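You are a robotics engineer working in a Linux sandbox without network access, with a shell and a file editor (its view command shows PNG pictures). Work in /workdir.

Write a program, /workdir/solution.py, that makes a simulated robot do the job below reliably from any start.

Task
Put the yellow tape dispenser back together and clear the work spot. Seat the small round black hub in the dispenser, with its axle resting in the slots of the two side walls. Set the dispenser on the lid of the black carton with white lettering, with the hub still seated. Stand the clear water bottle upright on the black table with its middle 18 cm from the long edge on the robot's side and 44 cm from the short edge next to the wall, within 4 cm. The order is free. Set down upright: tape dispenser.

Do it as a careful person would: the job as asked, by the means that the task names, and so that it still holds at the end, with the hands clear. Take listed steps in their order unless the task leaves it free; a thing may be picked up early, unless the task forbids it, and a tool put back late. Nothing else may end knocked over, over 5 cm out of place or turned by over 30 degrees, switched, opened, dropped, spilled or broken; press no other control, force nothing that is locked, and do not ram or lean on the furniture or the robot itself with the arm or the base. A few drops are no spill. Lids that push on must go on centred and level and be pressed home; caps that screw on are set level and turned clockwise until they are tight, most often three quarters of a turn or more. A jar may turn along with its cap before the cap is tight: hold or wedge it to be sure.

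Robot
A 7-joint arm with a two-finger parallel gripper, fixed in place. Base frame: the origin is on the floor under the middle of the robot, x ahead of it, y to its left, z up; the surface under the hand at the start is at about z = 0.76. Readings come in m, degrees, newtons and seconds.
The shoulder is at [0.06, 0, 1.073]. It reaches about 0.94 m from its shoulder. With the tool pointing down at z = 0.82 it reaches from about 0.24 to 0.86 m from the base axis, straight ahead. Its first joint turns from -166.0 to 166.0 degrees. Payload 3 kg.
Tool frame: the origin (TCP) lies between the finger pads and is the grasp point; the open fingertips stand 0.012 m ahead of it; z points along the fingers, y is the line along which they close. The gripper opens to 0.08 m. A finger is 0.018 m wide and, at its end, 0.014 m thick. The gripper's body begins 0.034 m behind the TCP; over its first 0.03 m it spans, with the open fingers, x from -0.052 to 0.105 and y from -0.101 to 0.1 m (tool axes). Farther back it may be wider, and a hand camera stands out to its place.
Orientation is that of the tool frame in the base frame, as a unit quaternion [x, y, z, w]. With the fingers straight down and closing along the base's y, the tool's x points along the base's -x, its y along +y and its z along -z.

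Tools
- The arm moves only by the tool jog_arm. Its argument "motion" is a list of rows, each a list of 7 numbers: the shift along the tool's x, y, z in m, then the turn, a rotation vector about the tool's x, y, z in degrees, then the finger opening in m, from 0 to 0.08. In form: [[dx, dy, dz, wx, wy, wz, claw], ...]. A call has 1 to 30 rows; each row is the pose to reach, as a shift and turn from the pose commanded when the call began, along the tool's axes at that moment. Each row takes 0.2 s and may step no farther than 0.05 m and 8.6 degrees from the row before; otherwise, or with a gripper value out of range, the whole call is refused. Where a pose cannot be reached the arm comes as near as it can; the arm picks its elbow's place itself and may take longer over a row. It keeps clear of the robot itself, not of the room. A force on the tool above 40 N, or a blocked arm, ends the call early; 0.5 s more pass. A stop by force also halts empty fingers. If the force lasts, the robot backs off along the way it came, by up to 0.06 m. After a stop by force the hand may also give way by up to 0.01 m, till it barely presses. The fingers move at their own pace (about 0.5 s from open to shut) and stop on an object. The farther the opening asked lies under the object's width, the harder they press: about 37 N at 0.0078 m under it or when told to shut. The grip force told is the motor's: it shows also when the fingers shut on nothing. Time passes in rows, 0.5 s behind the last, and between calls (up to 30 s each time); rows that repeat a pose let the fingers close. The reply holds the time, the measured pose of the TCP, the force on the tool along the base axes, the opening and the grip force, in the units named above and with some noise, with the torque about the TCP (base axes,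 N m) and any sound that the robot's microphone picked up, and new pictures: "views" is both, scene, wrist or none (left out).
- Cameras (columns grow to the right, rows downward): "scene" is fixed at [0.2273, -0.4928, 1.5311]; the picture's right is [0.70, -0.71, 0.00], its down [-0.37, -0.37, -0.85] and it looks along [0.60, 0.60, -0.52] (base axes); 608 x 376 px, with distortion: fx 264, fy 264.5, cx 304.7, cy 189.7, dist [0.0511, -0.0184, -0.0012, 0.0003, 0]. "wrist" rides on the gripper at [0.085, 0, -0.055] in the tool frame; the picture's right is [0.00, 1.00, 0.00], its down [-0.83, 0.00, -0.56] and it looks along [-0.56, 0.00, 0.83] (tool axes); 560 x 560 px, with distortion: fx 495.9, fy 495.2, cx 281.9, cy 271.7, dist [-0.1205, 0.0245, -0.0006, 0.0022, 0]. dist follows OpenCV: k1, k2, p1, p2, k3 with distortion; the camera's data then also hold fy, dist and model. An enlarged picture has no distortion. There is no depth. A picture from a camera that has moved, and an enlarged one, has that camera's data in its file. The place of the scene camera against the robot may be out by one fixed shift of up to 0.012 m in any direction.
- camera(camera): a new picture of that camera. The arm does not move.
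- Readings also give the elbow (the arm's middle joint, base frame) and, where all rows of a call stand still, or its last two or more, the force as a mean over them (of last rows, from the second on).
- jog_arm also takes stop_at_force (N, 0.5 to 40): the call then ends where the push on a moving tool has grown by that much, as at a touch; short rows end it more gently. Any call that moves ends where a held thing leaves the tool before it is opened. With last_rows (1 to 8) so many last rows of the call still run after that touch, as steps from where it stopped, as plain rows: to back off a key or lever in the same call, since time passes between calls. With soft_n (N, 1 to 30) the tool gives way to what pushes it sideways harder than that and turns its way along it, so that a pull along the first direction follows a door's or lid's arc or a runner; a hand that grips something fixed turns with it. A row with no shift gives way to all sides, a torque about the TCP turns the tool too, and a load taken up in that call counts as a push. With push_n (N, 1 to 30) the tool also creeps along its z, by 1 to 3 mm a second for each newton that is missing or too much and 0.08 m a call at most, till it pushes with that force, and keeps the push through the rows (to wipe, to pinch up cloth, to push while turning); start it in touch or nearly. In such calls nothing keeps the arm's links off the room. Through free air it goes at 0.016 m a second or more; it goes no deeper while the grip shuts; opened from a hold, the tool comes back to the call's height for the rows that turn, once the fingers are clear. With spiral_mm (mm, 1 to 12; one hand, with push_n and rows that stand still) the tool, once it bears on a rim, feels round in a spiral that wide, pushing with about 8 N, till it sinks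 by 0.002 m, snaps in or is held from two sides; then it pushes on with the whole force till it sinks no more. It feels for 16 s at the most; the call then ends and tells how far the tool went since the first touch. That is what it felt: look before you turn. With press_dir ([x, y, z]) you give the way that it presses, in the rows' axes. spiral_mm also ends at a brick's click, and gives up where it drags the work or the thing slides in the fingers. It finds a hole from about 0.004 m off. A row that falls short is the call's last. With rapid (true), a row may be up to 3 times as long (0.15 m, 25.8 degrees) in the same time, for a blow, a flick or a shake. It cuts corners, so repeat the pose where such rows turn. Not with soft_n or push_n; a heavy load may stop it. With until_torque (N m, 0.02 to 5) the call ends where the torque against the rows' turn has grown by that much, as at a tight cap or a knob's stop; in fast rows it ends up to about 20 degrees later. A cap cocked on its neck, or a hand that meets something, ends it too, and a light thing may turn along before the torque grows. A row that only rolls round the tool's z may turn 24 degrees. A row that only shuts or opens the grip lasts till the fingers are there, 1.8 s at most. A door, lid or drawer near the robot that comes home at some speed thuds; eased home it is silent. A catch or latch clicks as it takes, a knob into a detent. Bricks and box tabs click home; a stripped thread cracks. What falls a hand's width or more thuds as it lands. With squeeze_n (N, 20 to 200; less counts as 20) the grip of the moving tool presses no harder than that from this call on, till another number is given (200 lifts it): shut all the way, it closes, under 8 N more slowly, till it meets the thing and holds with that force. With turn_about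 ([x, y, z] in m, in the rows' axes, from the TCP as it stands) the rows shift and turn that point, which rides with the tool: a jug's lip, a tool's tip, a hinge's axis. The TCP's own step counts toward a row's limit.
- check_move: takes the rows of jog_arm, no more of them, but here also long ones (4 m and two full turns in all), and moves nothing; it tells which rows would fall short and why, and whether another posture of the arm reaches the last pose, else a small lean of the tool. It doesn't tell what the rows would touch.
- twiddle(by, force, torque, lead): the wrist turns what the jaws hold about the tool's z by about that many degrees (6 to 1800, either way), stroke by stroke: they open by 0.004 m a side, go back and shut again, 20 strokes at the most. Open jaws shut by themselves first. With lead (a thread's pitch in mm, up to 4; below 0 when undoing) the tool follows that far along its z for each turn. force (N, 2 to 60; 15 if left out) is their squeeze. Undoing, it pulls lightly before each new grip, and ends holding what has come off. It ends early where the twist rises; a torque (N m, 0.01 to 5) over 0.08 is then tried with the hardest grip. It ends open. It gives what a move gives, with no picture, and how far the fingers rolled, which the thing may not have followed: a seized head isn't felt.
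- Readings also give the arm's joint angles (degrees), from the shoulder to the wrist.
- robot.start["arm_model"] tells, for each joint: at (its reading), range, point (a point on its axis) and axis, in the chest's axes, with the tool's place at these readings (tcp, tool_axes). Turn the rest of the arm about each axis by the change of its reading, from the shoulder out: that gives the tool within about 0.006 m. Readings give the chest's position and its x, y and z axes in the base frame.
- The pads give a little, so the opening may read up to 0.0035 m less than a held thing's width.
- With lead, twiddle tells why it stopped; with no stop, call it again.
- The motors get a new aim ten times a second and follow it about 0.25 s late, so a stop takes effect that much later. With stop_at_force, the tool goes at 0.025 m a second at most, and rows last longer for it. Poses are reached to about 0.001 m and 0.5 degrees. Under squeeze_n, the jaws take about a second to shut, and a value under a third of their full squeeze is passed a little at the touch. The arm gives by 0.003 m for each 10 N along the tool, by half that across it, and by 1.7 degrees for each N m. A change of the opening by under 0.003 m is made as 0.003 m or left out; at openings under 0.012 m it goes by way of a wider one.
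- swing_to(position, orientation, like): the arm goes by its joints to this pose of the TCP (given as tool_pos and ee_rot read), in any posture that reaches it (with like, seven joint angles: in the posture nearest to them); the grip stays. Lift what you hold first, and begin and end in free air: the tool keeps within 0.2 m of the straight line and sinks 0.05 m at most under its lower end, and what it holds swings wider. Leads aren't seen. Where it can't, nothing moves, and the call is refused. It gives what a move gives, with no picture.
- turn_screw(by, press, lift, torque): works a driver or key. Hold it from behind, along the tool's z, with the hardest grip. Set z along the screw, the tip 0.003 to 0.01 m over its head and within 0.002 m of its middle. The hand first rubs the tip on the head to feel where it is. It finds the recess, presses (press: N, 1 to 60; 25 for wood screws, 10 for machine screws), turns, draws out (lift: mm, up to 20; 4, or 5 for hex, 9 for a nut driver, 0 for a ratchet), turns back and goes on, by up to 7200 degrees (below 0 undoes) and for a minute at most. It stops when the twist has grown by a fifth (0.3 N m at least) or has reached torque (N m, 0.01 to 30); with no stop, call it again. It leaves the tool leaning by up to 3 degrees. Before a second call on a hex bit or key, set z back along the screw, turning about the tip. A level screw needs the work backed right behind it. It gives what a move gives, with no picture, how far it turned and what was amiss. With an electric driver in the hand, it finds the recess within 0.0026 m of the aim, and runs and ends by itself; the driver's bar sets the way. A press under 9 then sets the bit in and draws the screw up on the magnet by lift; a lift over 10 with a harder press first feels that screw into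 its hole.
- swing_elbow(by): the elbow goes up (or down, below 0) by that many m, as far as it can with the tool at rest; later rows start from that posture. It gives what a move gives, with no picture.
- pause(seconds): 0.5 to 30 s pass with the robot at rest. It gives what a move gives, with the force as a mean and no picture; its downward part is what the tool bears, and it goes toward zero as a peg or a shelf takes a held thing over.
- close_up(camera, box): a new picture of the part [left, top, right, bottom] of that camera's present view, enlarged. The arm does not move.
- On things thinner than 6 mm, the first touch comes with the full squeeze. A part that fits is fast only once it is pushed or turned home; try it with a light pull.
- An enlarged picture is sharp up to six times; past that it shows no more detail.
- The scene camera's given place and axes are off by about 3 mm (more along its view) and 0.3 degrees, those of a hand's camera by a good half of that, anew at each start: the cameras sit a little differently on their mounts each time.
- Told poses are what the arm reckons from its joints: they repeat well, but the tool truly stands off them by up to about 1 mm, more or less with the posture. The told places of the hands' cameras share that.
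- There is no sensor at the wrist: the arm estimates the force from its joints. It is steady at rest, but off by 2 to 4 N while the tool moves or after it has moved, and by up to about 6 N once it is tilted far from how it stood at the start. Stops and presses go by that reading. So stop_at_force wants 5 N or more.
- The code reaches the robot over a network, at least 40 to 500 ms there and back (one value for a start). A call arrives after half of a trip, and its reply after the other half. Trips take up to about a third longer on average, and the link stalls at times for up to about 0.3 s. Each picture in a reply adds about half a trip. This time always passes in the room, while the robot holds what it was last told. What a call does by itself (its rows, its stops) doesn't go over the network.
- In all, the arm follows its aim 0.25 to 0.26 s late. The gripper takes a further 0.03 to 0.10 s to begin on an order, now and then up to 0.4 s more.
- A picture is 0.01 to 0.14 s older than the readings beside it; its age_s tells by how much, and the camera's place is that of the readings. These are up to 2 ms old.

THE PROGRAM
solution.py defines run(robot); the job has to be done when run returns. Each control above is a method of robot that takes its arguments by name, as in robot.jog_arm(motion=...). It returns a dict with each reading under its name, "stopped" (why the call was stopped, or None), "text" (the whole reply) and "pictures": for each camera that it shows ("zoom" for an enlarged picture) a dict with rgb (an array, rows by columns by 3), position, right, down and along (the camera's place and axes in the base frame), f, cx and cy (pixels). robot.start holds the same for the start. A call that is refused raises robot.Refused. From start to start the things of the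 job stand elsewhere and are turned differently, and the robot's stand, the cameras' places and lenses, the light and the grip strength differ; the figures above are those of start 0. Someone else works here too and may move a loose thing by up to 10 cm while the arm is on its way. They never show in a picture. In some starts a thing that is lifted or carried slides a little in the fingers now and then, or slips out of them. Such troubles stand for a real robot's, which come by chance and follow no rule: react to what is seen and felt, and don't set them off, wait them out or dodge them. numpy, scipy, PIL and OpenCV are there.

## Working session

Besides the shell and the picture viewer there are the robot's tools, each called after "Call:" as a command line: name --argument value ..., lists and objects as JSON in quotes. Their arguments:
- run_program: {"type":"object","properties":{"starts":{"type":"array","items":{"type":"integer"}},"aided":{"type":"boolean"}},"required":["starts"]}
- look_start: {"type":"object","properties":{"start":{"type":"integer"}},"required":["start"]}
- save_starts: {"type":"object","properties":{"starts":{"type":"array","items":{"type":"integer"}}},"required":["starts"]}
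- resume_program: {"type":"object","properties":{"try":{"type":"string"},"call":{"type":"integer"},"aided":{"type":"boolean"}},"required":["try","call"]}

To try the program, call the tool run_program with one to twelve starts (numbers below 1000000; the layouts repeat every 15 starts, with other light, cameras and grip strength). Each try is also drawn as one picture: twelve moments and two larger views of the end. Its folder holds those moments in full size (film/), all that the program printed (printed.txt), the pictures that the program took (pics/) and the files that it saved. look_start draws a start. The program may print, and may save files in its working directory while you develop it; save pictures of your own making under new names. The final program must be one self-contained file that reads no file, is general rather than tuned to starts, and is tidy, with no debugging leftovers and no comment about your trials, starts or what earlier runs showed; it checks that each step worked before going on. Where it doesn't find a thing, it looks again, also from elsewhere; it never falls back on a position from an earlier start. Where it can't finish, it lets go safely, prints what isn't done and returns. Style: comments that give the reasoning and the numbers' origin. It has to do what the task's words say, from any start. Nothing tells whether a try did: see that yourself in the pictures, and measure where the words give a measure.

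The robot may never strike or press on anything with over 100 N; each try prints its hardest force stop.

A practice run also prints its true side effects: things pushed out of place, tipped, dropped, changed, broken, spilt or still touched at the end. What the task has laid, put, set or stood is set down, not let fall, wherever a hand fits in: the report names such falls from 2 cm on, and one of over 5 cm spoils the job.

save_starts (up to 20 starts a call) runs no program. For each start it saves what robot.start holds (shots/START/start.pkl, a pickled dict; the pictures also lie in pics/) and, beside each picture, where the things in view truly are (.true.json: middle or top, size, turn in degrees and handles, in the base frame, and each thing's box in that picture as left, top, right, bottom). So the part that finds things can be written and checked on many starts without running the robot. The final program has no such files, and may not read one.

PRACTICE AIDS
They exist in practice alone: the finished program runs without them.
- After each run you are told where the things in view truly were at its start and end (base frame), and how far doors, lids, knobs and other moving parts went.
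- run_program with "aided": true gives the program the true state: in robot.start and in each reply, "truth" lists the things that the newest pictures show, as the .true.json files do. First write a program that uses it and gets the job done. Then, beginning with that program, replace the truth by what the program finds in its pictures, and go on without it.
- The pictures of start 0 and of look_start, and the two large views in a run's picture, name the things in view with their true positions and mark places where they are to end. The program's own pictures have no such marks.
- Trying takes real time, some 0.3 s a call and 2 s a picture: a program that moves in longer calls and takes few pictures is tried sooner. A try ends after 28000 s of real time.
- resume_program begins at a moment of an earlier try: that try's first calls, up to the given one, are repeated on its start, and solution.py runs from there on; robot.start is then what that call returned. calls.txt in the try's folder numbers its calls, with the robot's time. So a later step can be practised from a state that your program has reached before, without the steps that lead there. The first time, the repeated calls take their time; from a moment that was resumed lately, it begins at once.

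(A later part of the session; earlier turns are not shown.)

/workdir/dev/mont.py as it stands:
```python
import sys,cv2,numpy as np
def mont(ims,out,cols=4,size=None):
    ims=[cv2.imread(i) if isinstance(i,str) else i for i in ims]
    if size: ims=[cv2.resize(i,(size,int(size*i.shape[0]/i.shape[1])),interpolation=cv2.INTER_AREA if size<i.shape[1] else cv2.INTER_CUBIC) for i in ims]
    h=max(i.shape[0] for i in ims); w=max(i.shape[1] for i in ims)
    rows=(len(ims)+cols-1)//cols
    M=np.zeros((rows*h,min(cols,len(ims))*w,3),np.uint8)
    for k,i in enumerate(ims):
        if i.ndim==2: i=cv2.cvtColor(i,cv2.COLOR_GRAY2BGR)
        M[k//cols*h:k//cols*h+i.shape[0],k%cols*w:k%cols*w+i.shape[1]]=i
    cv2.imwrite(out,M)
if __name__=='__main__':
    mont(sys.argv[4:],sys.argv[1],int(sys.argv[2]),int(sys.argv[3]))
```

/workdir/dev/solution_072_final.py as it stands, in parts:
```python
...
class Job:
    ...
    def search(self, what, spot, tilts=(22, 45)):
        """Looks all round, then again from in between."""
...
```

```bash
cd /workdir; sed -n 1,110p runs/072_start159/calls.txt | cut -c1-170 | sed -n 44,110p; ls runs/072_start159/pics | grep png | head -40
```

```text
44 72.3 s swing_to
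45 73.1 s jog_arm
46 73.8 s jog_arm
47 75.0 s jog_arm
48 75.8 s jog_arm
49 76.7 s jog_arm
50 77.8 s pause
51 78.5 s jog_arm
52 79.6 s pause
53 80.3 s jog_arm
54 81.4 s pause
55 82.1 s jog_arm
56 85.5 s jog_arm
57 86.5 s pause
58 87.5 s jog_arm
59 89.5 s jog_arm
60 90.5 s pause
61 92.3 s jog_arm
62 93.4 s pause
63 93.9 s jog_arm
64 95.3 s jog_arm
65 96.2 s jog_arm
66 101.2 s jog_arm
67 103.4 s swing_to
68 105.6 s swing_to
69 106.4 s jog_arm
70 108.3 s swing_to
71 110.0 s swing_to
72 110.8 s jog_arm
73 113.0 s jog_arm
74 115.1 s swing_to
75 117.1 s swing_to
76 117.8 s jog_arm
77 118.6 s jog_arm
78 119.6 s jog_arm
79 120.4 s jog_arm
80 121.2 s jog_arm
81 122.2 s pause
82 123.0 s jog_arm
83 124.0 s pause
84 124.8 s jog_arm
85 125.8 s pause
86 126.6 s jog_arm
87 129.9 s jog_arm
88 131.0 s pause
89 132.5 s jog_arm
90 134.4 s jog_arm
91 135.5 s pause
92 137.4 s jog_arm
93 138.6 s jog_arm
94 139.8 s jog_arm
95 140.8 s pause
96 142.6 s jog_arm
97 143.9 s jog_arm
98 144.9 s jog_arm
99 149.8 s jog_arm
100 151.8 s swing_to
101 152.6 s jog_arm
102 155.0 s swing_to
103 157.5 s swing_to
104 158.3 s jog_arm
105 160.1 s swing_to
106 160.9 s jog_arm
107 162.7 s swing_to
108 163.4 s jog_arm
109 165.2 s swing_to
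110 165.9 s jog_arm
000_scene.png
000_wrist.png
003_wrist.png
006_wrist.png
008_wrist.png
011_wrist.png
013_wrist.png
018_wrist.png
021_wrist.png
023_wrist.png
026_wrist.png
030_wrist.png
033_wrist.png
035_wrist.png
038_wrist.png
040_wrist.png
043_wrist.png
048_wrist.png
052_wrist.png
058_wrist.png
060_wrist.png
086_wrist.png
090_wrist.png
096_wrist.png
098_wrist.png
124_wrist.png
127_wrist.png
130_wrist.png
132_wrist.png
134_wrist.png
137_wrist.png
139_wrist.png
141_wrist.png
143_wrist.png
146_wrist.png
148_wrist.png
150_wrist.png
152_wrist.png
155_wrist.png
157_wrist.png
```

View /workdir/runs/072_start159/film.png

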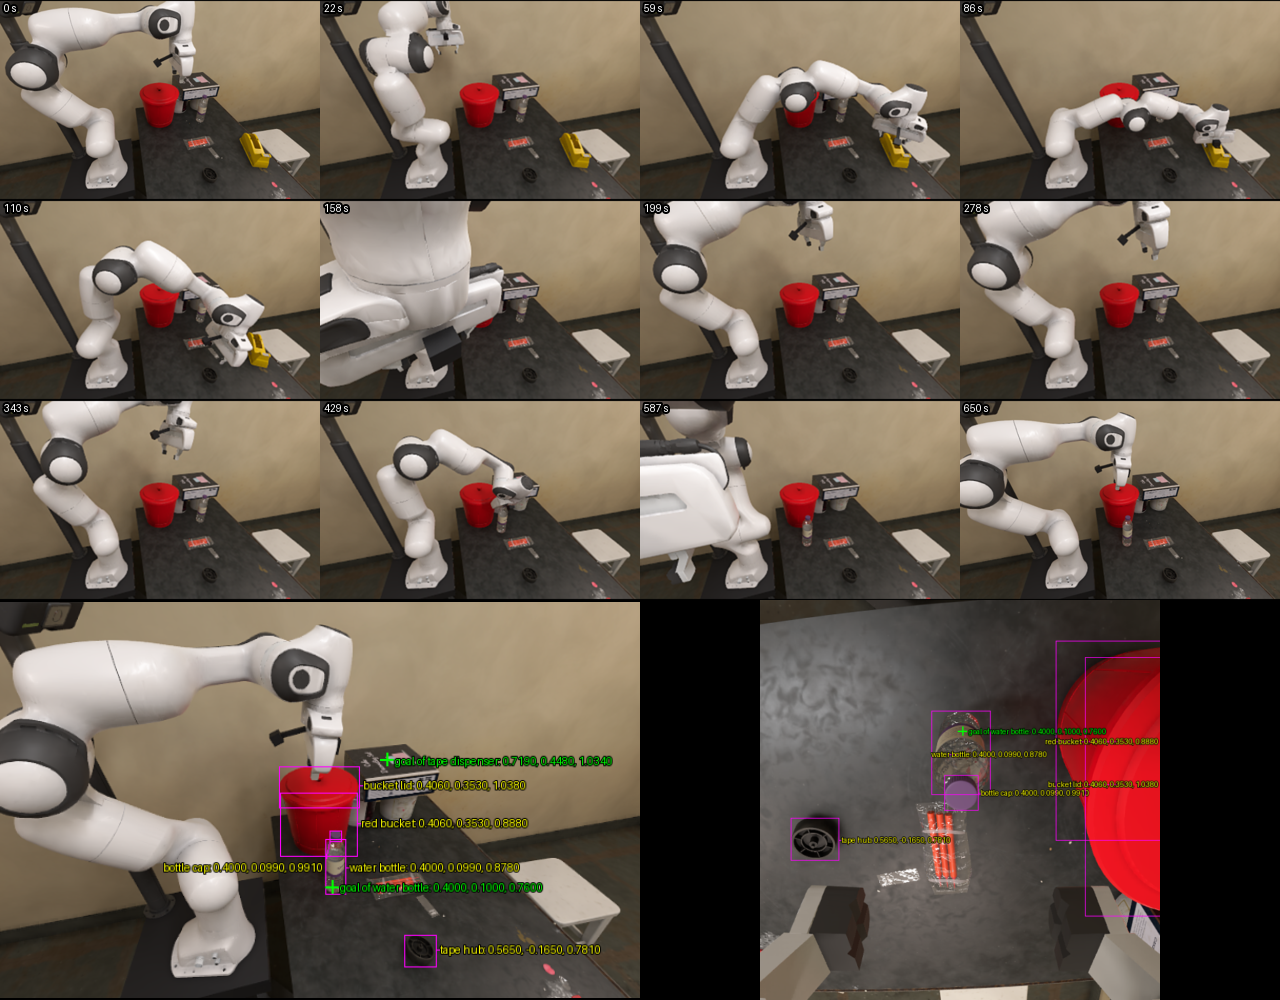

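View /workdir/runs/072_start157/film.png

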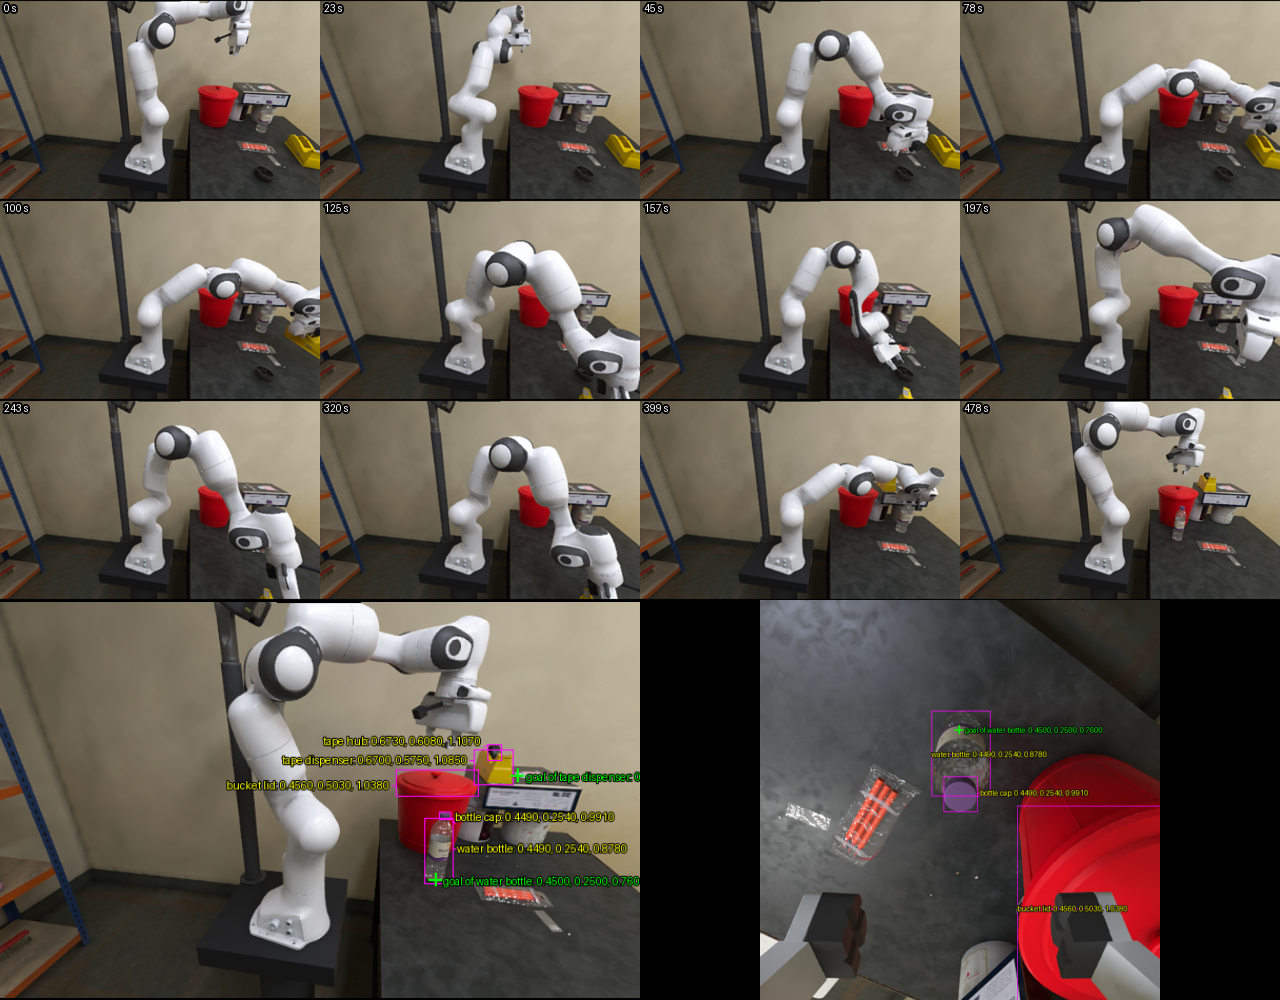

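```bash
cd /workdir; ls runs/072_start159 runs/072_start159/film; cat > solution.py <<'EOF'
import numpy as np
def run(robot):
    s=robot.start
    print({k:s.get(k) for k in ('clock','tool_pos','ee_rot','finger_gap','ft_force','stopped','joint angles')})
    print(s['text'][:600])
    for k in range(3):
        r=robot.camera(camera='scene')
        print(r.get('clock'),[ (t['name'],t.get('centre'),t.get('yaw'),t.get('tilt')) for t in r['truth'] if 'dispenser' in t['name']])
        robot.pause(seconds=0.5)
    robot.camera(camera='wrist')
EOF
```

```text
runs/072_start159:
calls.txt
film
film.png
pics
printed.txt
solution.py

runs/072_start159/film:
00_0s.png
01_22s.png
02_59s.png
03_86s.png
04_110s.png
05_158s.png
06_199s.png
07_278s.png
08_343s.png
09_429s.png
10_587s.png
11_650s.png
```

Call:
resume_program --try "072_start159" --call 94 --aided true

```text
start 159: the program ran to its end; ended at 143 s after 7 calls; force stops 0; side effects: dispenser tipped; dispenser on the floor; picture: runs/073_start159/film.png
truly, at the start (base frame, m): tape hub middle [0.565, -0.165, 0.781], turned 120.0 degrees; dispenser hub seat top [0.919, -0.049, 0.796], turned -19.0 degrees; tape dispenser middle [0.909, -0.08, 0.811], turned -19.0 degrees; carton top top [0.719, 0.448, 1.034], turned 90.0 degrees; water bottle middle [0.722, 0.261, 0.878], turned 38.0 degrees; black work table top [0.61, -0.287, 0.76], turned 90.0 degrees; bucket lid middle [0.406, 0.353, 1.038], turned 90.0 degrees
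truly, at the end (base frame, m): tape hub middle [0.565, -0.165, 0.781], turned 120.0 degrees; carton top top [0.719, 0.448, 1.034], turned 90.0 degrees; water bottle middle [0.722, 0.261, 0.878], turned 38.0 degrees; black work table top [0.61, -0.287, 0.76], turned 90.0 degrees; icing crumb middle [1.005, -0.17, 0.759], turned 89.0 degrees; fondant heart middle [0.874, -0.272, 0.761], turned -175.0 degrees; torn wrapper middle [0.671, -0.037, 0.76], its own corners [[0.691, -0.073, 0.76], [0.679, 0.004, 0.76], [0.651, 0.0, 0.761], [0.663, -0.077, 0.76]], 100% lying open; birthday candle pack middle [0.617, 0.058, 0.769], turned 90.0 degrees; cake scraper middle [0.897, -0.414, 0.762], turned 90.0 degrees
truly, parts that move: carton lid turns from 0 (shut) to 115 (open) degrees: -0 at the start, -0 to -0 on the way, -0 at the end
{'clock': 139.8, 'tool_pos': [0.8482, -0.0921, 0.9255], 'ee_rot': [0.721, 0.662, 0.195, -0.065], 'finger_gap': 0.0, 'ft_force': [1.1, -0.1, -1.1], 'stopped': 'stopped in row 4: the held thing left the tool; the commanded pose is now the measured one', 'joint angles': [-16.4, 51.7, 8.8, 64.9, 18.5, 57.7, 74.4]}
clock: 139.8
tool_pos: [0.8482, -0.0921, 0.9255]
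ee_rot: [0.721, 0.662, 0.195, -0.065]
ft_force: [1.1, -0.1, -1.1]
ft_torque: [0.08, 0.13, 0.16]
finger_gap: 0.0
grasp_force: 25.0
joint angles: [-16.4, 51.7, 8.8, 64.9, 18.5, 57.7, 74.4]
elbow: [0.3499, -0.0718, 1.205]
joints allow a turn about the tool's z of: [50.0, -310.0]
chest position: [0.0, 0.0, 1.0732]
chest axes: [[1.0, 0.0, -0.0001], [0.0, 1.0, 0.0], [0.0001, 0.0, 1.0]]
heard: thud
stopped in row 4: the held thing left the tool; the commanded pose is now the measured one
None [('dispenser hub seat', None, 166.0, None), ('tape dispenser', [1.045, -0.141, 0.778], 166.0, 119)]
None [('tape dispenser', [1.281, 0.061, 0.033], 25.0, 102)]
None [('tape dispenser', [1.283, 0.062, 0.034], 31.0, 99)]
```

```bash
cd /workdir; python3 - <<'EOF'
from PIL import Image
import glob
fs=['runs/072_start159/pics/%03d_wrist.png'%k for k in (52,58,60,86,96,98)]+sorted(glob.glob('runs/073_start159/pics/*scene.png'))[:2]
W=Image.new('RGB',(1600,800))
for k,f in enumerate(fs):
    im=Image.open(f).convert('RGB'); im.thumbnail((400,400)); W.paste(im,(k%4*400,k//4*400))
W.save('v/m159.png'); print(fs)
EOF
cat > solution.py <<'EOF'
import numpy as np
def run(robot):
    s=robot.start
    print({k:s.get(k) for k in ('clock','tool_pos','ee_rot','finger_gap','ft_force','stopped','joint angles')})
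    r=robot.camera(camera='scene')
    print(r.get('clock'),[ (t['name'],t.get('centre'),t.get('yaw'),t.get('tilt')) for t in r['truth'] if 'dispenser' in t['name']])
    robot.camera(camera='wrist')
EOF
```

```text
['runs/072_start159/pics/052_wrist.png', 'runs/072_start159/pics/058_wrist.png', 'runs/072_start159/pics/060_wrist.png', 'runs/072_start159/pics/086_wrist.png', 'runs/072_start159/pics/096_wrist.png', 'runs/072_start159/pics/098_wrist.png', 'runs/073_start159/pics/118_scene.png', 'runs/073_start159/pics/120_scene.png']
```

View /workdir/v/m159.png

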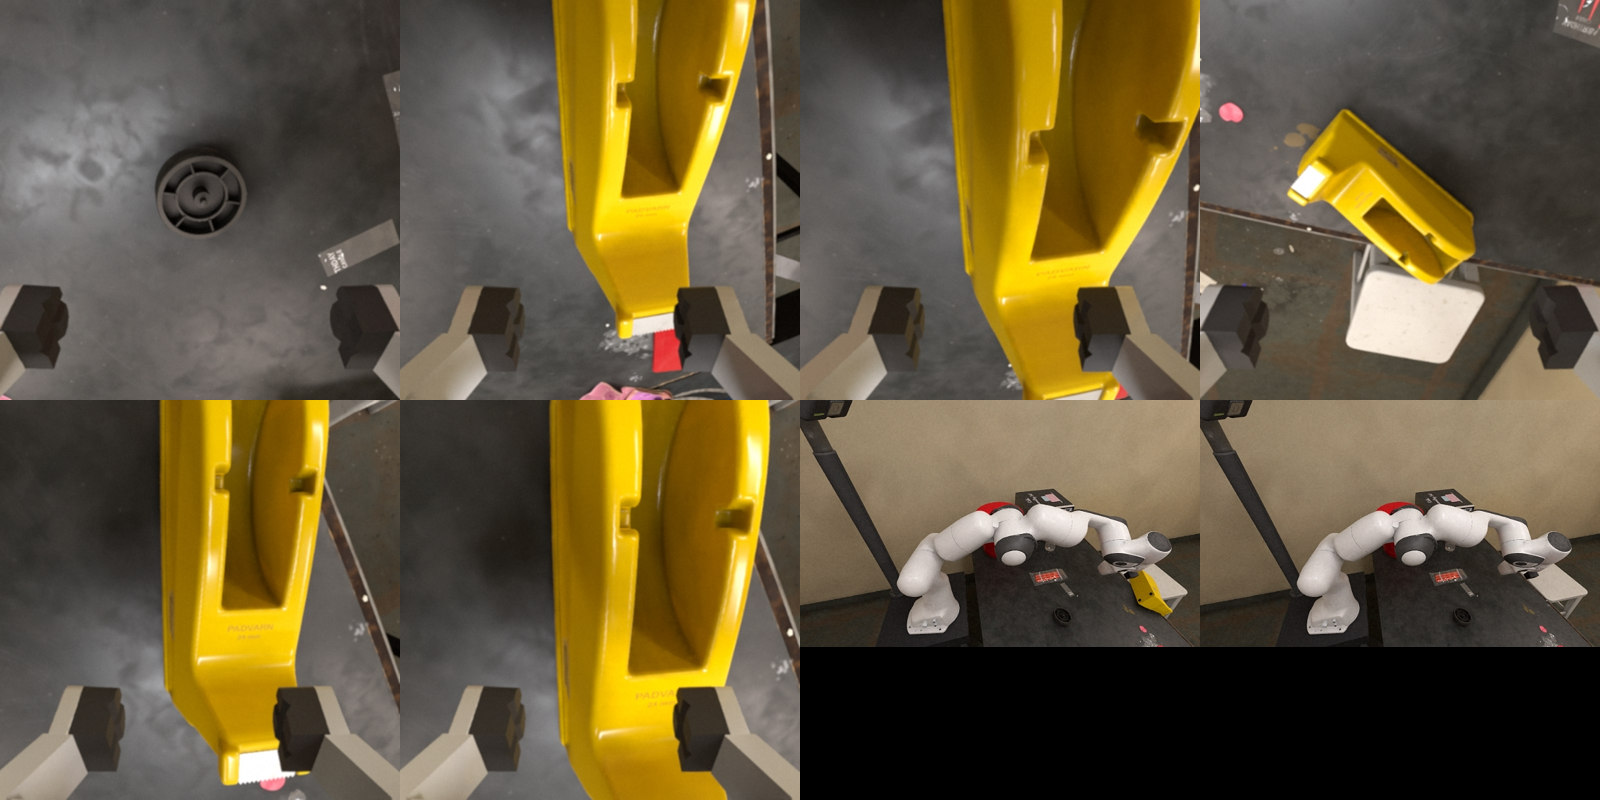

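Call:
resume_program --try "072_start159" --call 93 --aided true

```text
start 159: the program ran to its end; ended at 139 s after 2 calls; force stops 0; side effects: dispenser is still touched; picture: runs/074_start159/film.png
truly, at the start (base frame, m): tape hub middle [0.565, -0.165, 0.781], turned 120.0 degrees; dispenser hub seat top [0.919, -0.049, 0.796], turned -19.0 degrees; tape dispenser middle [0.909, -0.08, 0.811], turned -19.0 degrees; carton top top [0.719, 0.448, 1.034], turned 90.0 degrees; water bottle middle [0.722, 0.261, 0.878], turned 38.0 degrees; black work table top [0.61, -0.287, 0.76], turned 90.0 degrees; bucket lid middle [0.406, 0.353, 1.038], turned 90.0 degrees
truly, at the end (base frame, m): tape hub middle [0.565, -0.165, 0.781], turned 120.0 degrees; dispenser hub seat top [0.936, -0.048, 0.89], turned -28.0 degrees; tape dispenser middle [0.918, -0.076, 0.904], turned -28.0 degrees; carton top top [0.719, 0.448, 1.034], turned 90.0 degrees; water bottle middle [0.722, 0.261, 0.878], turned 38.0 degrees; black work table top [0.61, -0.287, 0.76], turned 90.0 degrees; fondant heart middle [0.874, -0.272, 0.761], turned -175.0 degrees; torn wrapper middle [0.671, -0.037, 0.76], its own corners [[0.691, -0.073, 0.76], [0.679, 0.004, 0.76], [0.651, 0.0, 0.761], [0.663, -0.077, 0.76]], 100% lying open; birthday candle pack middle [0.617, 0.058, 0.769], turned 90.0 degrees; cake scraper middle [0.897, -0.414, 0.762], turned 90.0 degrees
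truly, parts that move: carton lid turns from 0 (shut) to 115 (open) degrees: -0 at the start, -0 to -0 on the way, -0 at the end
{'clock': 138.6, 'tool_pos': [0.8908, -0.0701, 0.9214], 'ee_rot': [0.829, 0.518, 0.208, -0.024], 'finger_gap': 0.0143, 'ft_force': [0.3, 0.7, -10.4], 'stopped': None, 'joint angles': [-9.6, 56.1, 3.7, 59.4, 19.0, 49.1, 97.4]}
None [('dispenser hub seat', None, -28.0, None), ('tape dispenser', [0.918, -0.076, 0.903], -28.0, 10)]
```

Call:
resume_program --try "072_start159" --call 61 --aided true

```text
start 159: the program ran to its end; ended at 93 s after 2 calls; force stops 0; side effects: none; picture: runs/075_start159/film.png
truly, at the start (base frame, m): tape hub middle [0.565, -0.165, 0.781], turned 120.0 degrees; dispenser hub seat top [0.919, -0.049, 0.796], turned -19.0 degrees; tape dispenser middle [0.909, -0.08, 0.811], turned -19.0 degrees; carton top top [0.719, 0.448, 1.034], turned 90.0 degrees; water bottle middle [0.722, 0.261, 0.878], turned 38.0 degrees; black work table top [0.61, -0.287, 0.76], turned 90.0 degrees; bucket lid middle [0.406, 0.353, 1.038], turned 90.0 degrees
truly, at the end (base frame, m): tape hub middle [0.565, -0.165, 0.781], turned 120.0 degrees; tape dispenser middle [0.924, -0.081, 0.811], turned -28.0 degrees; carton top top [0.719, 0.448, 1.034], turned 90.0 degrees; water bottle middle [0.722, 0.261, 0.878], turned 38.0 degrees; black work table top [0.61, -0.287, 0.76], turned 90.0 degrees; front old tape scrap middle [0.873, -0.097, 0.788], turned 62.0 degrees; fondant heart middle [0.874, -0.272, 0.761], turned -175.0 degrees; torn wrapper middle [0.671, -0.037, 0.76], its own corners [[0.691, -0.073, 0.76], [0.679, 0.004, 0.76], [0.651, 0.0, 0.761], [0.663, -0.077, 0.76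]], 100% lying open; birthday candle pack middle [0.617, 0.058, 0.769], turned 90.0 degrees; cake scraper middle [0.897, -0.414, 0.762], turned 90.0 degrees
truly, parts that move: carton lid turns from 0 (shut) to 115 (open) degrees: -0 at the start, -0 to -0 on the way, -0 at the end
{'clock': 92.3, 'tool_pos': [0.8733, -0.0758, 0.862], 'ee_rot': [0.81, 0.579, 0.04, 0.081], 'finger_gap': 0.0, 'ft_force': [-0.9, 0.9, -2.0], 'stopped': 'stopped in row 3: the held thing left the tool; the commanded pose is now the measured one', 'joint angles': [2.9, 62.0, -13.5, 55.8, 9.2, 53.7, 101.4]}
None [('tape dispenser', [0.924, -0.081, 0.811], -28.0, 0)]
```

```bash
cd /workdir; cp dev/solution_072_final.py solution.py; python3 - <<'EOF'
import glob,re
for f in sorted(glob.glob('runs/*/log.txt')):
    L=open(f).read().split('\n')
    try: T={l.split()[0]:l for l in open(f.replace('log.txt','trace.txt'))}
    except: continue
    phase=None; clasp=None; lastd=None
    for i,l in enumerate(L):
        m=re.search(r'> (\w+)',l)
        if m and m.group(1)!='recover' and '] >' in l: phase=m.group(1)
        if ' clasp ' in l: clasp=l
        if 'SETBACK what was held' in l and phase in('bring_to_work_spot','bring_to_lid') and clasp:
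            n=re.search(r'#(\d+)',l).group(1); n0=re.search(r'#(\d+)',clasp).group(1)
            p=lambda n:[float(x) for x in re.search(r'p\[([^\]]*)\]',T[n]).group(1).split(',')]
            a,b=p(n0),p(n); gap=re.search(r'gap ([\d.]+)',clasp).group(1)
            nxt=next((x for x in L[i:] if 'find_dispenser' in x or 'not to be seen' in x),'')
            print(f[5:-8],phase[9:],gap,'from',[round(x,2) for x in a[:2]],'at',[round(x,2) for x in b[:2]],'up %.0f'%(1000*(b[2]-a[2])),nxt[16:75])
EOF
ls dev
```

```text
022_start47 work_spot 0.0164 from [0.89, -0.05] at [0.89, -0.05] up 28 ind_dispenser [964.6 -42.5 759.3] az-106.5 zt0.0@-158 | tru
022_start48 lid 0.0637 from [0.18, -0.58] at [0.18, -0.58] up 30 find_dispenser [ 183.  -585.4  759.7] az100.4 zt0.0@-142 | 
022_start52 lid 0.063 from [0.61, -0.23] at [0.73, 0.53] up 313 find_dispenser [923.2 838.3 760. ] az-3.3 zt0.0@-31 | true 
034_start55 lid 0.0636 from [0.55, -0.33] at [0.65, 0.19] up 314 find_dispenser [639.2 285.3 762.3] az170.2 zt0.0@85 | true 
034_start58 work_spot 0.0633 from [0.84, 0.19] at [0.84, 0.19] up 30 ind_dispenser [837.2 168.3 760.1] az99.0 zt0.0@-34 | true [
040_start66 lid 0.0672 from [0.53, -0.36] at [0.53, -0.36] up 56 find_dispenser [ 533.7 -371.3  759.5] az139.5 zt0.0@4 | tru
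040_start66 lid 0.0674 from [0.53, -0.37] at [0.54, -0.32] up 70 find_dispenser [ 539.3 -344.6  759.7] az145.4 zt0.0@-68 | t
040_start67 lid 0.0654 from [0.61, -0.23] at [0.61, -0.23] up 90 find_dispenser [ 615.9 -227.9  760.1] az156.3 zt0.0@-34 | t
042_start90 lid 0.0674 from [0.8, -0.09] at [0.8, -0.09] up 32 find_dispenser [795.4 -94.1 760.2] az79.9 zt0.0@-74   share
053_start124 lid 0.067 from [0.61, -0.14] at [0.62, -0.12] up 62 ind_dispenser [ 619.8 -143.7  760.2] az156.9 zt0.0@-115 | t
066_start10 work_spot 0.064 from [0.91, 0.2] at [0.91, 0.2] up 32 ind_dispenser [896.5 194.8 759.1] az27.2 zt0.0@-68 | true [
068_start134 work_spot 0.0145 from [0.85, 0.03] at [0.77, -0.06] up 51 ind_dispenser [796.8 -47.8 761. ] az99.4 zt0.0@-39 | true [
068_start134 lid 0.0667 from [0.8, -0.04] at [0.79, -0.02] up 64 find_dispenser [795.7 -47.2 760.1] az98.5 zt0.0@-33 | true 
068_start142 lid 0.064 from [0.61, -0.23] at [0.61, -0.23] up 31 find_dispenser [ 617.6 -226.   759.7] az158.1 zt0.0@39 | tr
069_start144 work_spot 0.0145 from [0.87, -0.08] at [0.87, -0.08] up 28 ind_dispenser [916.5 -85.  760.7] az-110.7 zt0.0@-62   shar
069_start145 work_spot 0.064 from [0.91, 0.2] at [0.91, 0.2] up 30 ind_dispenser [896.2 188.5 758.6] az25.9 zt0.0@-52   shares
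069_start145 work_spot 0.0647 from [0.91, 0.2] at [0.91, 0.2] up 32 ind_dispenser [897.1 187.7 759. ] az25.1 zt0.0@-0   shares[
069_start145 work_spot 0.0639 from [0.91, 0.19] at [0.87, 0.06] up 50 find_dispenser [878.7 100.9 759.7] az35.6 zt0.0@-4   shares
069_start146 work_spot 0.0672 from [0.54, -0.63] at [0.51, -0.64] up 51 ind_dispenser [ 529.6 -599.4  760.4] az-25.3 zt0.0@-94   sh
069_start146 work_spot 0.0672 from [0.55, -0.61] at [0.18, -0.57] up 50 ind_dispenser [ 191.7 -589.7  759.8] az100.3 zt0.0@142   sh
069_start150 lid 0.0672 from [0.8, -0.09] at [0.79, -0.05] up 99 ind_dispenser [793.  -87.4 760.5] az83.6 zt0.0@-168   share
069_start151 lid 0.0677 from [0.55, -0.33] at [0.55, -0.33] up 31 find_dispenser [ 553.9 -338.7  760.1] az145.1 zt0.0@35   sh
069_start152 work_spot 0.0139 from [0.89, -0.05] at [0.84, -0.13] up 53 ind_dispenser [869.5 -97.4 760.8] az-67.0 zt0.0@59   shares
069_start154 work_spot 0.0671 from [0.88, -0.06] at [0.88, -0.07] up 33  SETBACK the dispenser is not to be seen
base.py
build.sh
debug.py
drop.sh
ex1.py
ex2.py
exp_low.py
fithub.py
fitmodel.py
gaps.py
geo.py
hull.py
inject.py
inject2.py
inject3.py
inject4.py
inject5.py
kin.py
layout.py
lib.py
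mk.sh
mont.py
pk.py
plan.py
poses.py
resume_run.py
side.py
slips.py
solution_042_debug.py
solution_043_debug.py
solution_047_final.py
solution_067_final.py
solution_072_final.py
t.py
t10.py
t11.py
t12.py
t13.py
t14.py
t15.py
t16.py
t17.py
t18.py
t19.py
t2.py
t20.py
t21.py
t22.py
t23.py
t24.py
t25.py
t26.py
t27.py
t3.py
t4.py
t5.py
t6.py
t7.py
t8.py
t9.py
```

```bash
cd /workdir/dev; grep -l "plan_to_work_spot" *.py; head -c 2500 plan.py; echo; for f in $(grep -l "plan_to_work_spot" t*.py); do echo == $f; cat $f | head -50; done; cat lib.py | head -40
```

```text
solution_042_debug.py
solution_043_debug.py
solution_047_final.py
solution_067_final.py
solution_072_final.py
t15.py
t6.py
t9.py
from lib import *
import functools
DISP={0:(.795,-.095,171),1:(.843,.099,-83),2:(.948,-.049,-7),3:(.648,-.637,-58),4:(.891,-.069,-114),5:(.876,.024,-16),6:(.873,.135,-180),7:(.894,.193,-5),8:(.85,.151,-13),9:(.909,-.08,-19),10:(.896,.192,115),11:(.521,-.618,57),12:(.898,-.059,-123),13:(.843,.169,-172),14:(.877,.022,176)}
HUB={0:(.565,-.065),1:(.565,-.115),2:(.565,-.165),3:(.354,-.445),4:(.615,-.065),5:(.565,-.015),6:(.565,-.165),7:(.615,-.015),8:(.565,-.115),9:(.565,-.165),10:(.565,-.115),11:(.389,-.481),12:(.615,-.065),13:(.565,-.015),14:(.565,-.015)}
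def world(k):
    A=turn(Z,-45 if k in (3,11) else 0); return Pose(np.r_[HUB[k],0]-A@[.565,-.065,0],A)
class Stub:
    start=pickle.load(open('/workdir/shots/0/start.pkl','rb'))
    class Refused(Exception): pass
@functools.lru_cache(None)
def bare0():
    return bare_ground(load_run('/workdir/runs/042_start90')[:6])
def make(k):
    W=world(k); j=Job(Stub); r=j.room
    j.edge=W@Pose([.225,0,.76]); j.wall_end=.6355; r.put('wall',W@Pose([.225,.6355+1.05,3]),half=(9,1)); b=W([.406,.453,0])
    r.put("bucket", Pose(np.r_[b[:2], BUCKET_RIM + 0.015]), radius=BUCKET_RADIUS + 0.005); r.put("knob", Pose(np.r_[b[:2], BUCKET_TOP]), radius=0.03)
    j.lid=W@Pose([.719,.546,1.034]); r.put('carton',j.lid,half=Lid.HALF); j.bottle_goal=W([.405,.1955,.76])
    x,y,a=DISP[k]; j.keep("dispenser", Pose([x,y,.76],turn(Z,a-90))); j.keep("hub", W@Pose([.565,-.065,.7812],turn(heading(120),12.8))); j.keep("bottle", W@Pose([.722,.361,.992]))
    j.bare=map_coordinates(bare0(),np.moveaxis((W.local(GROUND)-GROUND[0,0])[...,:2]/CELL,-1,0),order=1)
    return j

== t15.py
from plan import *
from multiprocessing import Pool
# layouts outside the fifteen: any stand of those seen, any dispenser place of those seen +-5 cm, any turn
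def one(n):
    rng=np.random.default_rng(n); k=int(rng.integers(15)); k2=int(rng.integers(15))
    j=make(k); W=world(k); at=W(world(k2).local(np.r_[DISP[k2][:2],0.76]))+np.r_[rng.uniform(-.04,.04,2),0]
    d=j.keep('dispenser',Pose(at,turn(Z,rng.uniform(0,360)))); r=np.linalg.norm((at-SHOULDER)[:2])
    if j.room.distance(d(np.outer([-.1,0,.1],X))+0.02*Z,['dispenser','table']).min()<0.05: return None
    t=time.process_time(); j.places_on_lid=j.rate_places_on_lid(); rel=(bearing(d.x)-bearing(at-SHOULDER)+180)%360-180
    o=f'{n} L{k} {at[:2].round(3)} r{r:.3f} rel{rel:.0f} '
    if j.hub_grip(['hub']) and j.is_workable(d): return o+'inplace'
    try: grip,side,tip,path,goal=j.plan_to_work_spot(True)
    except Setback as e: return o+f'FAIL {time.process_time()-t:.0f}s'
    return o+f'side{side} tip{tip} {time.process_time()-t:.0f}s'
if __name__=='__main__':
    bare0()
    with Pool(4) as p:
        for o in p.imap(one,range(90)):
            if o: print(o,flush=True)
== t6.py
from plan import *
from multiprocessing import Pool
def one(k):
    t=time.time(); j=make(k); j.places_on_lid=j.rate_places_on_lid(); o=f'L{k} rate {time.time()-t:.1f}s '
    f=lambda p:f'{(p.at[:2]*1e3).round()} {bearing(p.x):.0f}'
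    ok=j.is_workable(j.dispenser); o+=f'inplace {ok} '
    if not ok:
        try:
            grip,side,tip,path,goal=j.plan_to_work_spot(True); o+=f'| side {side} tip {tip} lean {np.degrees(np.arcsin(-grip.z[0])):.0f} roll {np.degrees(np.arcsin(grip.z[1])):.0f} h {(path[-1]@grip.inverse()).at[2]:.3f} n{len(path)} spot {f(goal)} r{np.linalg.norm((goal.at-SHOULDER)[:2]):.2f} '; j.keep('dispenser',goal)
        except Setback as e: return o+str(e)
    o+=f'ins {j.insertion_side(j.dispenser)[1]:.1f} '
    j.room.blocks.pop('hub'); grip,path,goal=j.plan_to_lid(j.dispenser); l=j.lid.inverse()@goal
    o+=f'| lid {f(l)} tip {angle(goal.z,Z):.0f} lean {np.degrees(np.arcsin(-grip.z[0])):.0f} margin {margin_on(j.lid,goal)*1e3:.0f} n{len(path)} q0 {j.room.reach(j.dispenser@grip,["dispenser"])[0].round()} q1 {j.room.reach(path[-1],["dispenser"])[0].round()} {time.time()-t:.0f}s'
    return o
if __name__=='__main__':
    np.set_printoptions(suppress=True); bare0()
    with Pool(4) as p:
        for o in p.imap(one,[int(a) for a in sys.argv[1:]] or range(15)): print(o,flush=True)
== t9.py
from plan import *
np.set_printoptions(suppress=True,linewidth=200)
rng=np.random.default_rng(0)
for k in range(15):
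    t=time.time(); j=make(k); j.lid=j.lid.twisted(np.r_[rng.normal(0,0.002,3),0,0,rng.normal(0,0.005)]); j.room.put('carton',j.lid,half=Lid.HALF); j.places_on_lid=j.rate_places_on_lid()
    d0=j.dispenser
    if not j.is_workable(d0): d0=j.plan_to_work_spot(True)[-1]
    ok=ok2=0; hub=j.hub
    for n in range(12):
        d=j.keep('dispenser',d0.twisted(np.r_[rng.normal(0,0.002,2),0,0,0,rng.normal(0,0.015)])); j.keep('hub',hub)
        ok+=bool(j.hub_grip(['hub']) and j.is_workable(d)); j.room.blocks.pop('hub'); ok2+=j.plan_to_lid(d) is not None
    print(k,show(d0),ok,ok2,round(j.insertion_side(d0)[1],2),round(time.time()-t),flush=True)
import glob,json,pickle,time,sys,os
for _f in sorted(glob.glob('/workdir/src/*.py')): exec(compile(open(_f).read(),_f,'exec'))
from mont import mont
CAM_AXES=np.c_[[0,1,0],[-0.8258,0,-0.564],[-0.564,0,0.8258]]
def load_png(png,gap=0.08,mount=np.zeros(6)):
    d=json.load(open(png[:-4]+'.json')); d={k:(np.array(v,float) if isinstance(v,list) else v) for k,v in d.items()}
    d['rgb']=cv2.imread(png)[...,::-1]; A=np.c_[d['right'],d['down'],d['along']]@CAM_AXES.T; A=Rotation.from_matrix(A).as_matrix()
    return Picture(d,Pose(d['position']-A@[0.085,0,-0.055],A),gap,mount)
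def load_run(run): return [load_png(f) for f in sorted(glob.glob(f'{run}/pics/*_wrist.png'))]
def load_pkl(f,gap=0.08,mount=np.zeros(6)):
    d=pickle.load(open(f,'rb')); return Picture(d['pic'],Pose(d['p'],d['R']),gap,mount)
def draw(pic,model=None,pose=None,gain=1.0,reach=1.0):
    im=cv2.convertScaleAbs(pic.rgb[...,::-1],alpha=gain); im[pic.hidden>0]//=2
    if pose is not None:
        P,N=outline(model,pose,pic); way,found,seen=pic.edges(model,P,N,reach*MM); ok=found&(abs(way)<1.3*(0.3*MM+pic.pixel_size(P)))
        for (u,v),o,f in zip(pic.pixels(P),ok,found): cv2.circle(im,(int(u+.5),int(v+.5)),1,(0,255,0) if o else (0,0,255) if f else (255,80,0),-1)
    return im
def show(p): return None if p is None else (np.round(p.at,4).tolist(),round(bearing(p.x),1),round(angle(p.z,Z),1))
```

```bash
cd /workdir/dev; time OMP_NUM_THREADS=1 python3 t6.py | cut -c1-175
```

```text
L0 rate 0.8s inplace True ins 0.9 | lid [-10. -55.] 180 tip 4 lean 16 margin 31 n13 q0 [  2.  55.  -8.  73. -12.  54. -76.] q1 [  39.   44.   -1.   50.   -7.   72. -140.] 1s
L1 rate 0.5s inplace False | side 0 tip 0 lean -0 roll 0 h 0.810 n12 spot [ 557. -336.] 146 r0.60 ins 0.2 | lid [-10.   0.] -135 tip 0 lean 16 margin 32 n18 q0 [ -34.   29.   
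L2 rate 0.7s inplace False | side -1 tip 25 lean -2 roll 0 h 0.827 n21 spot [ 533. -369.] 142 r0.60 ins 0.2 | lid [0. 0.] 180 tip 0 lean 16 margin 41 n18 q0 [ -38.   29.   -0.
L3 rate 0.9s inplace False | side -1 tip 15 lean -2 roll 0 h 0.821 n22 spot [ 185. -587.] 102 r0.60 ins 0.2 | lid [-10.   0.] -135 tip 0 lean 20 margin 32 n18 q0 [-115.   36. 
L4 rate 0.7s inplace False | side 0 tip 0 lean 12 roll 0 h 0.810 n9 spot [ 599. -263.] 154 r0.60 ins 0.2 | lid [-20. -56.] 180 tip 12 lean 20 margin 21 n17 q0 [ -63.   36.   3
L5 rate 0.7s inplace True ins 0.1 | lid [-10. -56.] 180 tip 12 lean 20 margin 31 n25 q0 [-8. 73. 12. 43.  9. 61. 98.] q1 [  40.   45.   -0.   49.   -4.   63. -136.] 1s
L6 rate 0.6s inplace False | side 1 tip 5 lean -2 roll 0 h 0.814 n14 spot [ 533. -369.] 142 r0.60 ins 0.2 | lid [0. 0.] 180 tip 0 lean 16 margin 41 n18 q0 [ -38.   29.   -0.  
L7 rate 0.6s inplace False | side -1 tip 10 lean 10 roll 0 h 0.857 n24 spot [ 616. -225.] 158 r0.60 ins 0.2 | lid [-30. -56.] 180 tip 12 lean 28 margin 11 n17 q0 [ -67.   39. 
L8 rate 0.6s inplace False | side 0 tip 0 lean 12 roll 0 h 0.850 n23 spot [ 557. -336.] 146 r0.60 ins 0.2 | lid [-10.   0.] -135 tip 0 lean 16 margin 32 n18 q0 [ -34.   29.   
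L9 rate 0.6s inplace False | side -1 tip 10 lean -2 roll 0 h 0.817 n22 spot [ 533. -369.] 142 r0.60 ins 0.2 | lid [0. 0.] 180 tip 0 lean 16 margin 41 n18 q0 [ -38.   29.   -0.
L10 rate 0.6s inplace False | side 0 tip 0 lean -28 roll 0 h 0.810 n14 spot [ 557. -336.] 146 r0.60 ins 0.2 | lid [-10.   0.] -135 tip 0 lean 16 margin 32 n18 q0 [ -34.   29. 
L11 rate 0.7s inplace False | side 0 tip 0 lean -0 roll 0 h 0.810 n13 spot [ 185. -587.] 102 r0.60 ins 0.2 | lid [-10. -56.] 180 tip 12 lean 20 margin 31 n18 q0 [-115.   36.  
L12 rate 0.7s inplace False | side 0 tip 0 lean 20 roll 0 h 0.810 n9 spot [ 599. -263.] 154 r0.60 ins 0.2 | lid [-20. -56.] 180 tip 12 lean 20 margin 21 n17 q0 [ -63.   36.   
L13 rate 0.7s inplace False | side 0 tip 0 lean -0 roll -4 h 0.810 n11 spot [ 616. -225.] 158 r0.60 ins 0.2 | lid [-10. -56.] 180 tip 12 lean 20 margin 31 n17 q0 [ -59.   36. 
L14 rate 0.6s inplace False | side 1 tip 0 lean -2 roll 0 h 0.810 n9 spot [ 616. -225.] 158 r0.60 ins 0.2 | lid [-10. -56.] 180 tip 12 lean 20 margin 31 n17 q0 [ -59.   36.   
real	0m8.656s
user	0m14.976s
sys	0m0.294s
```

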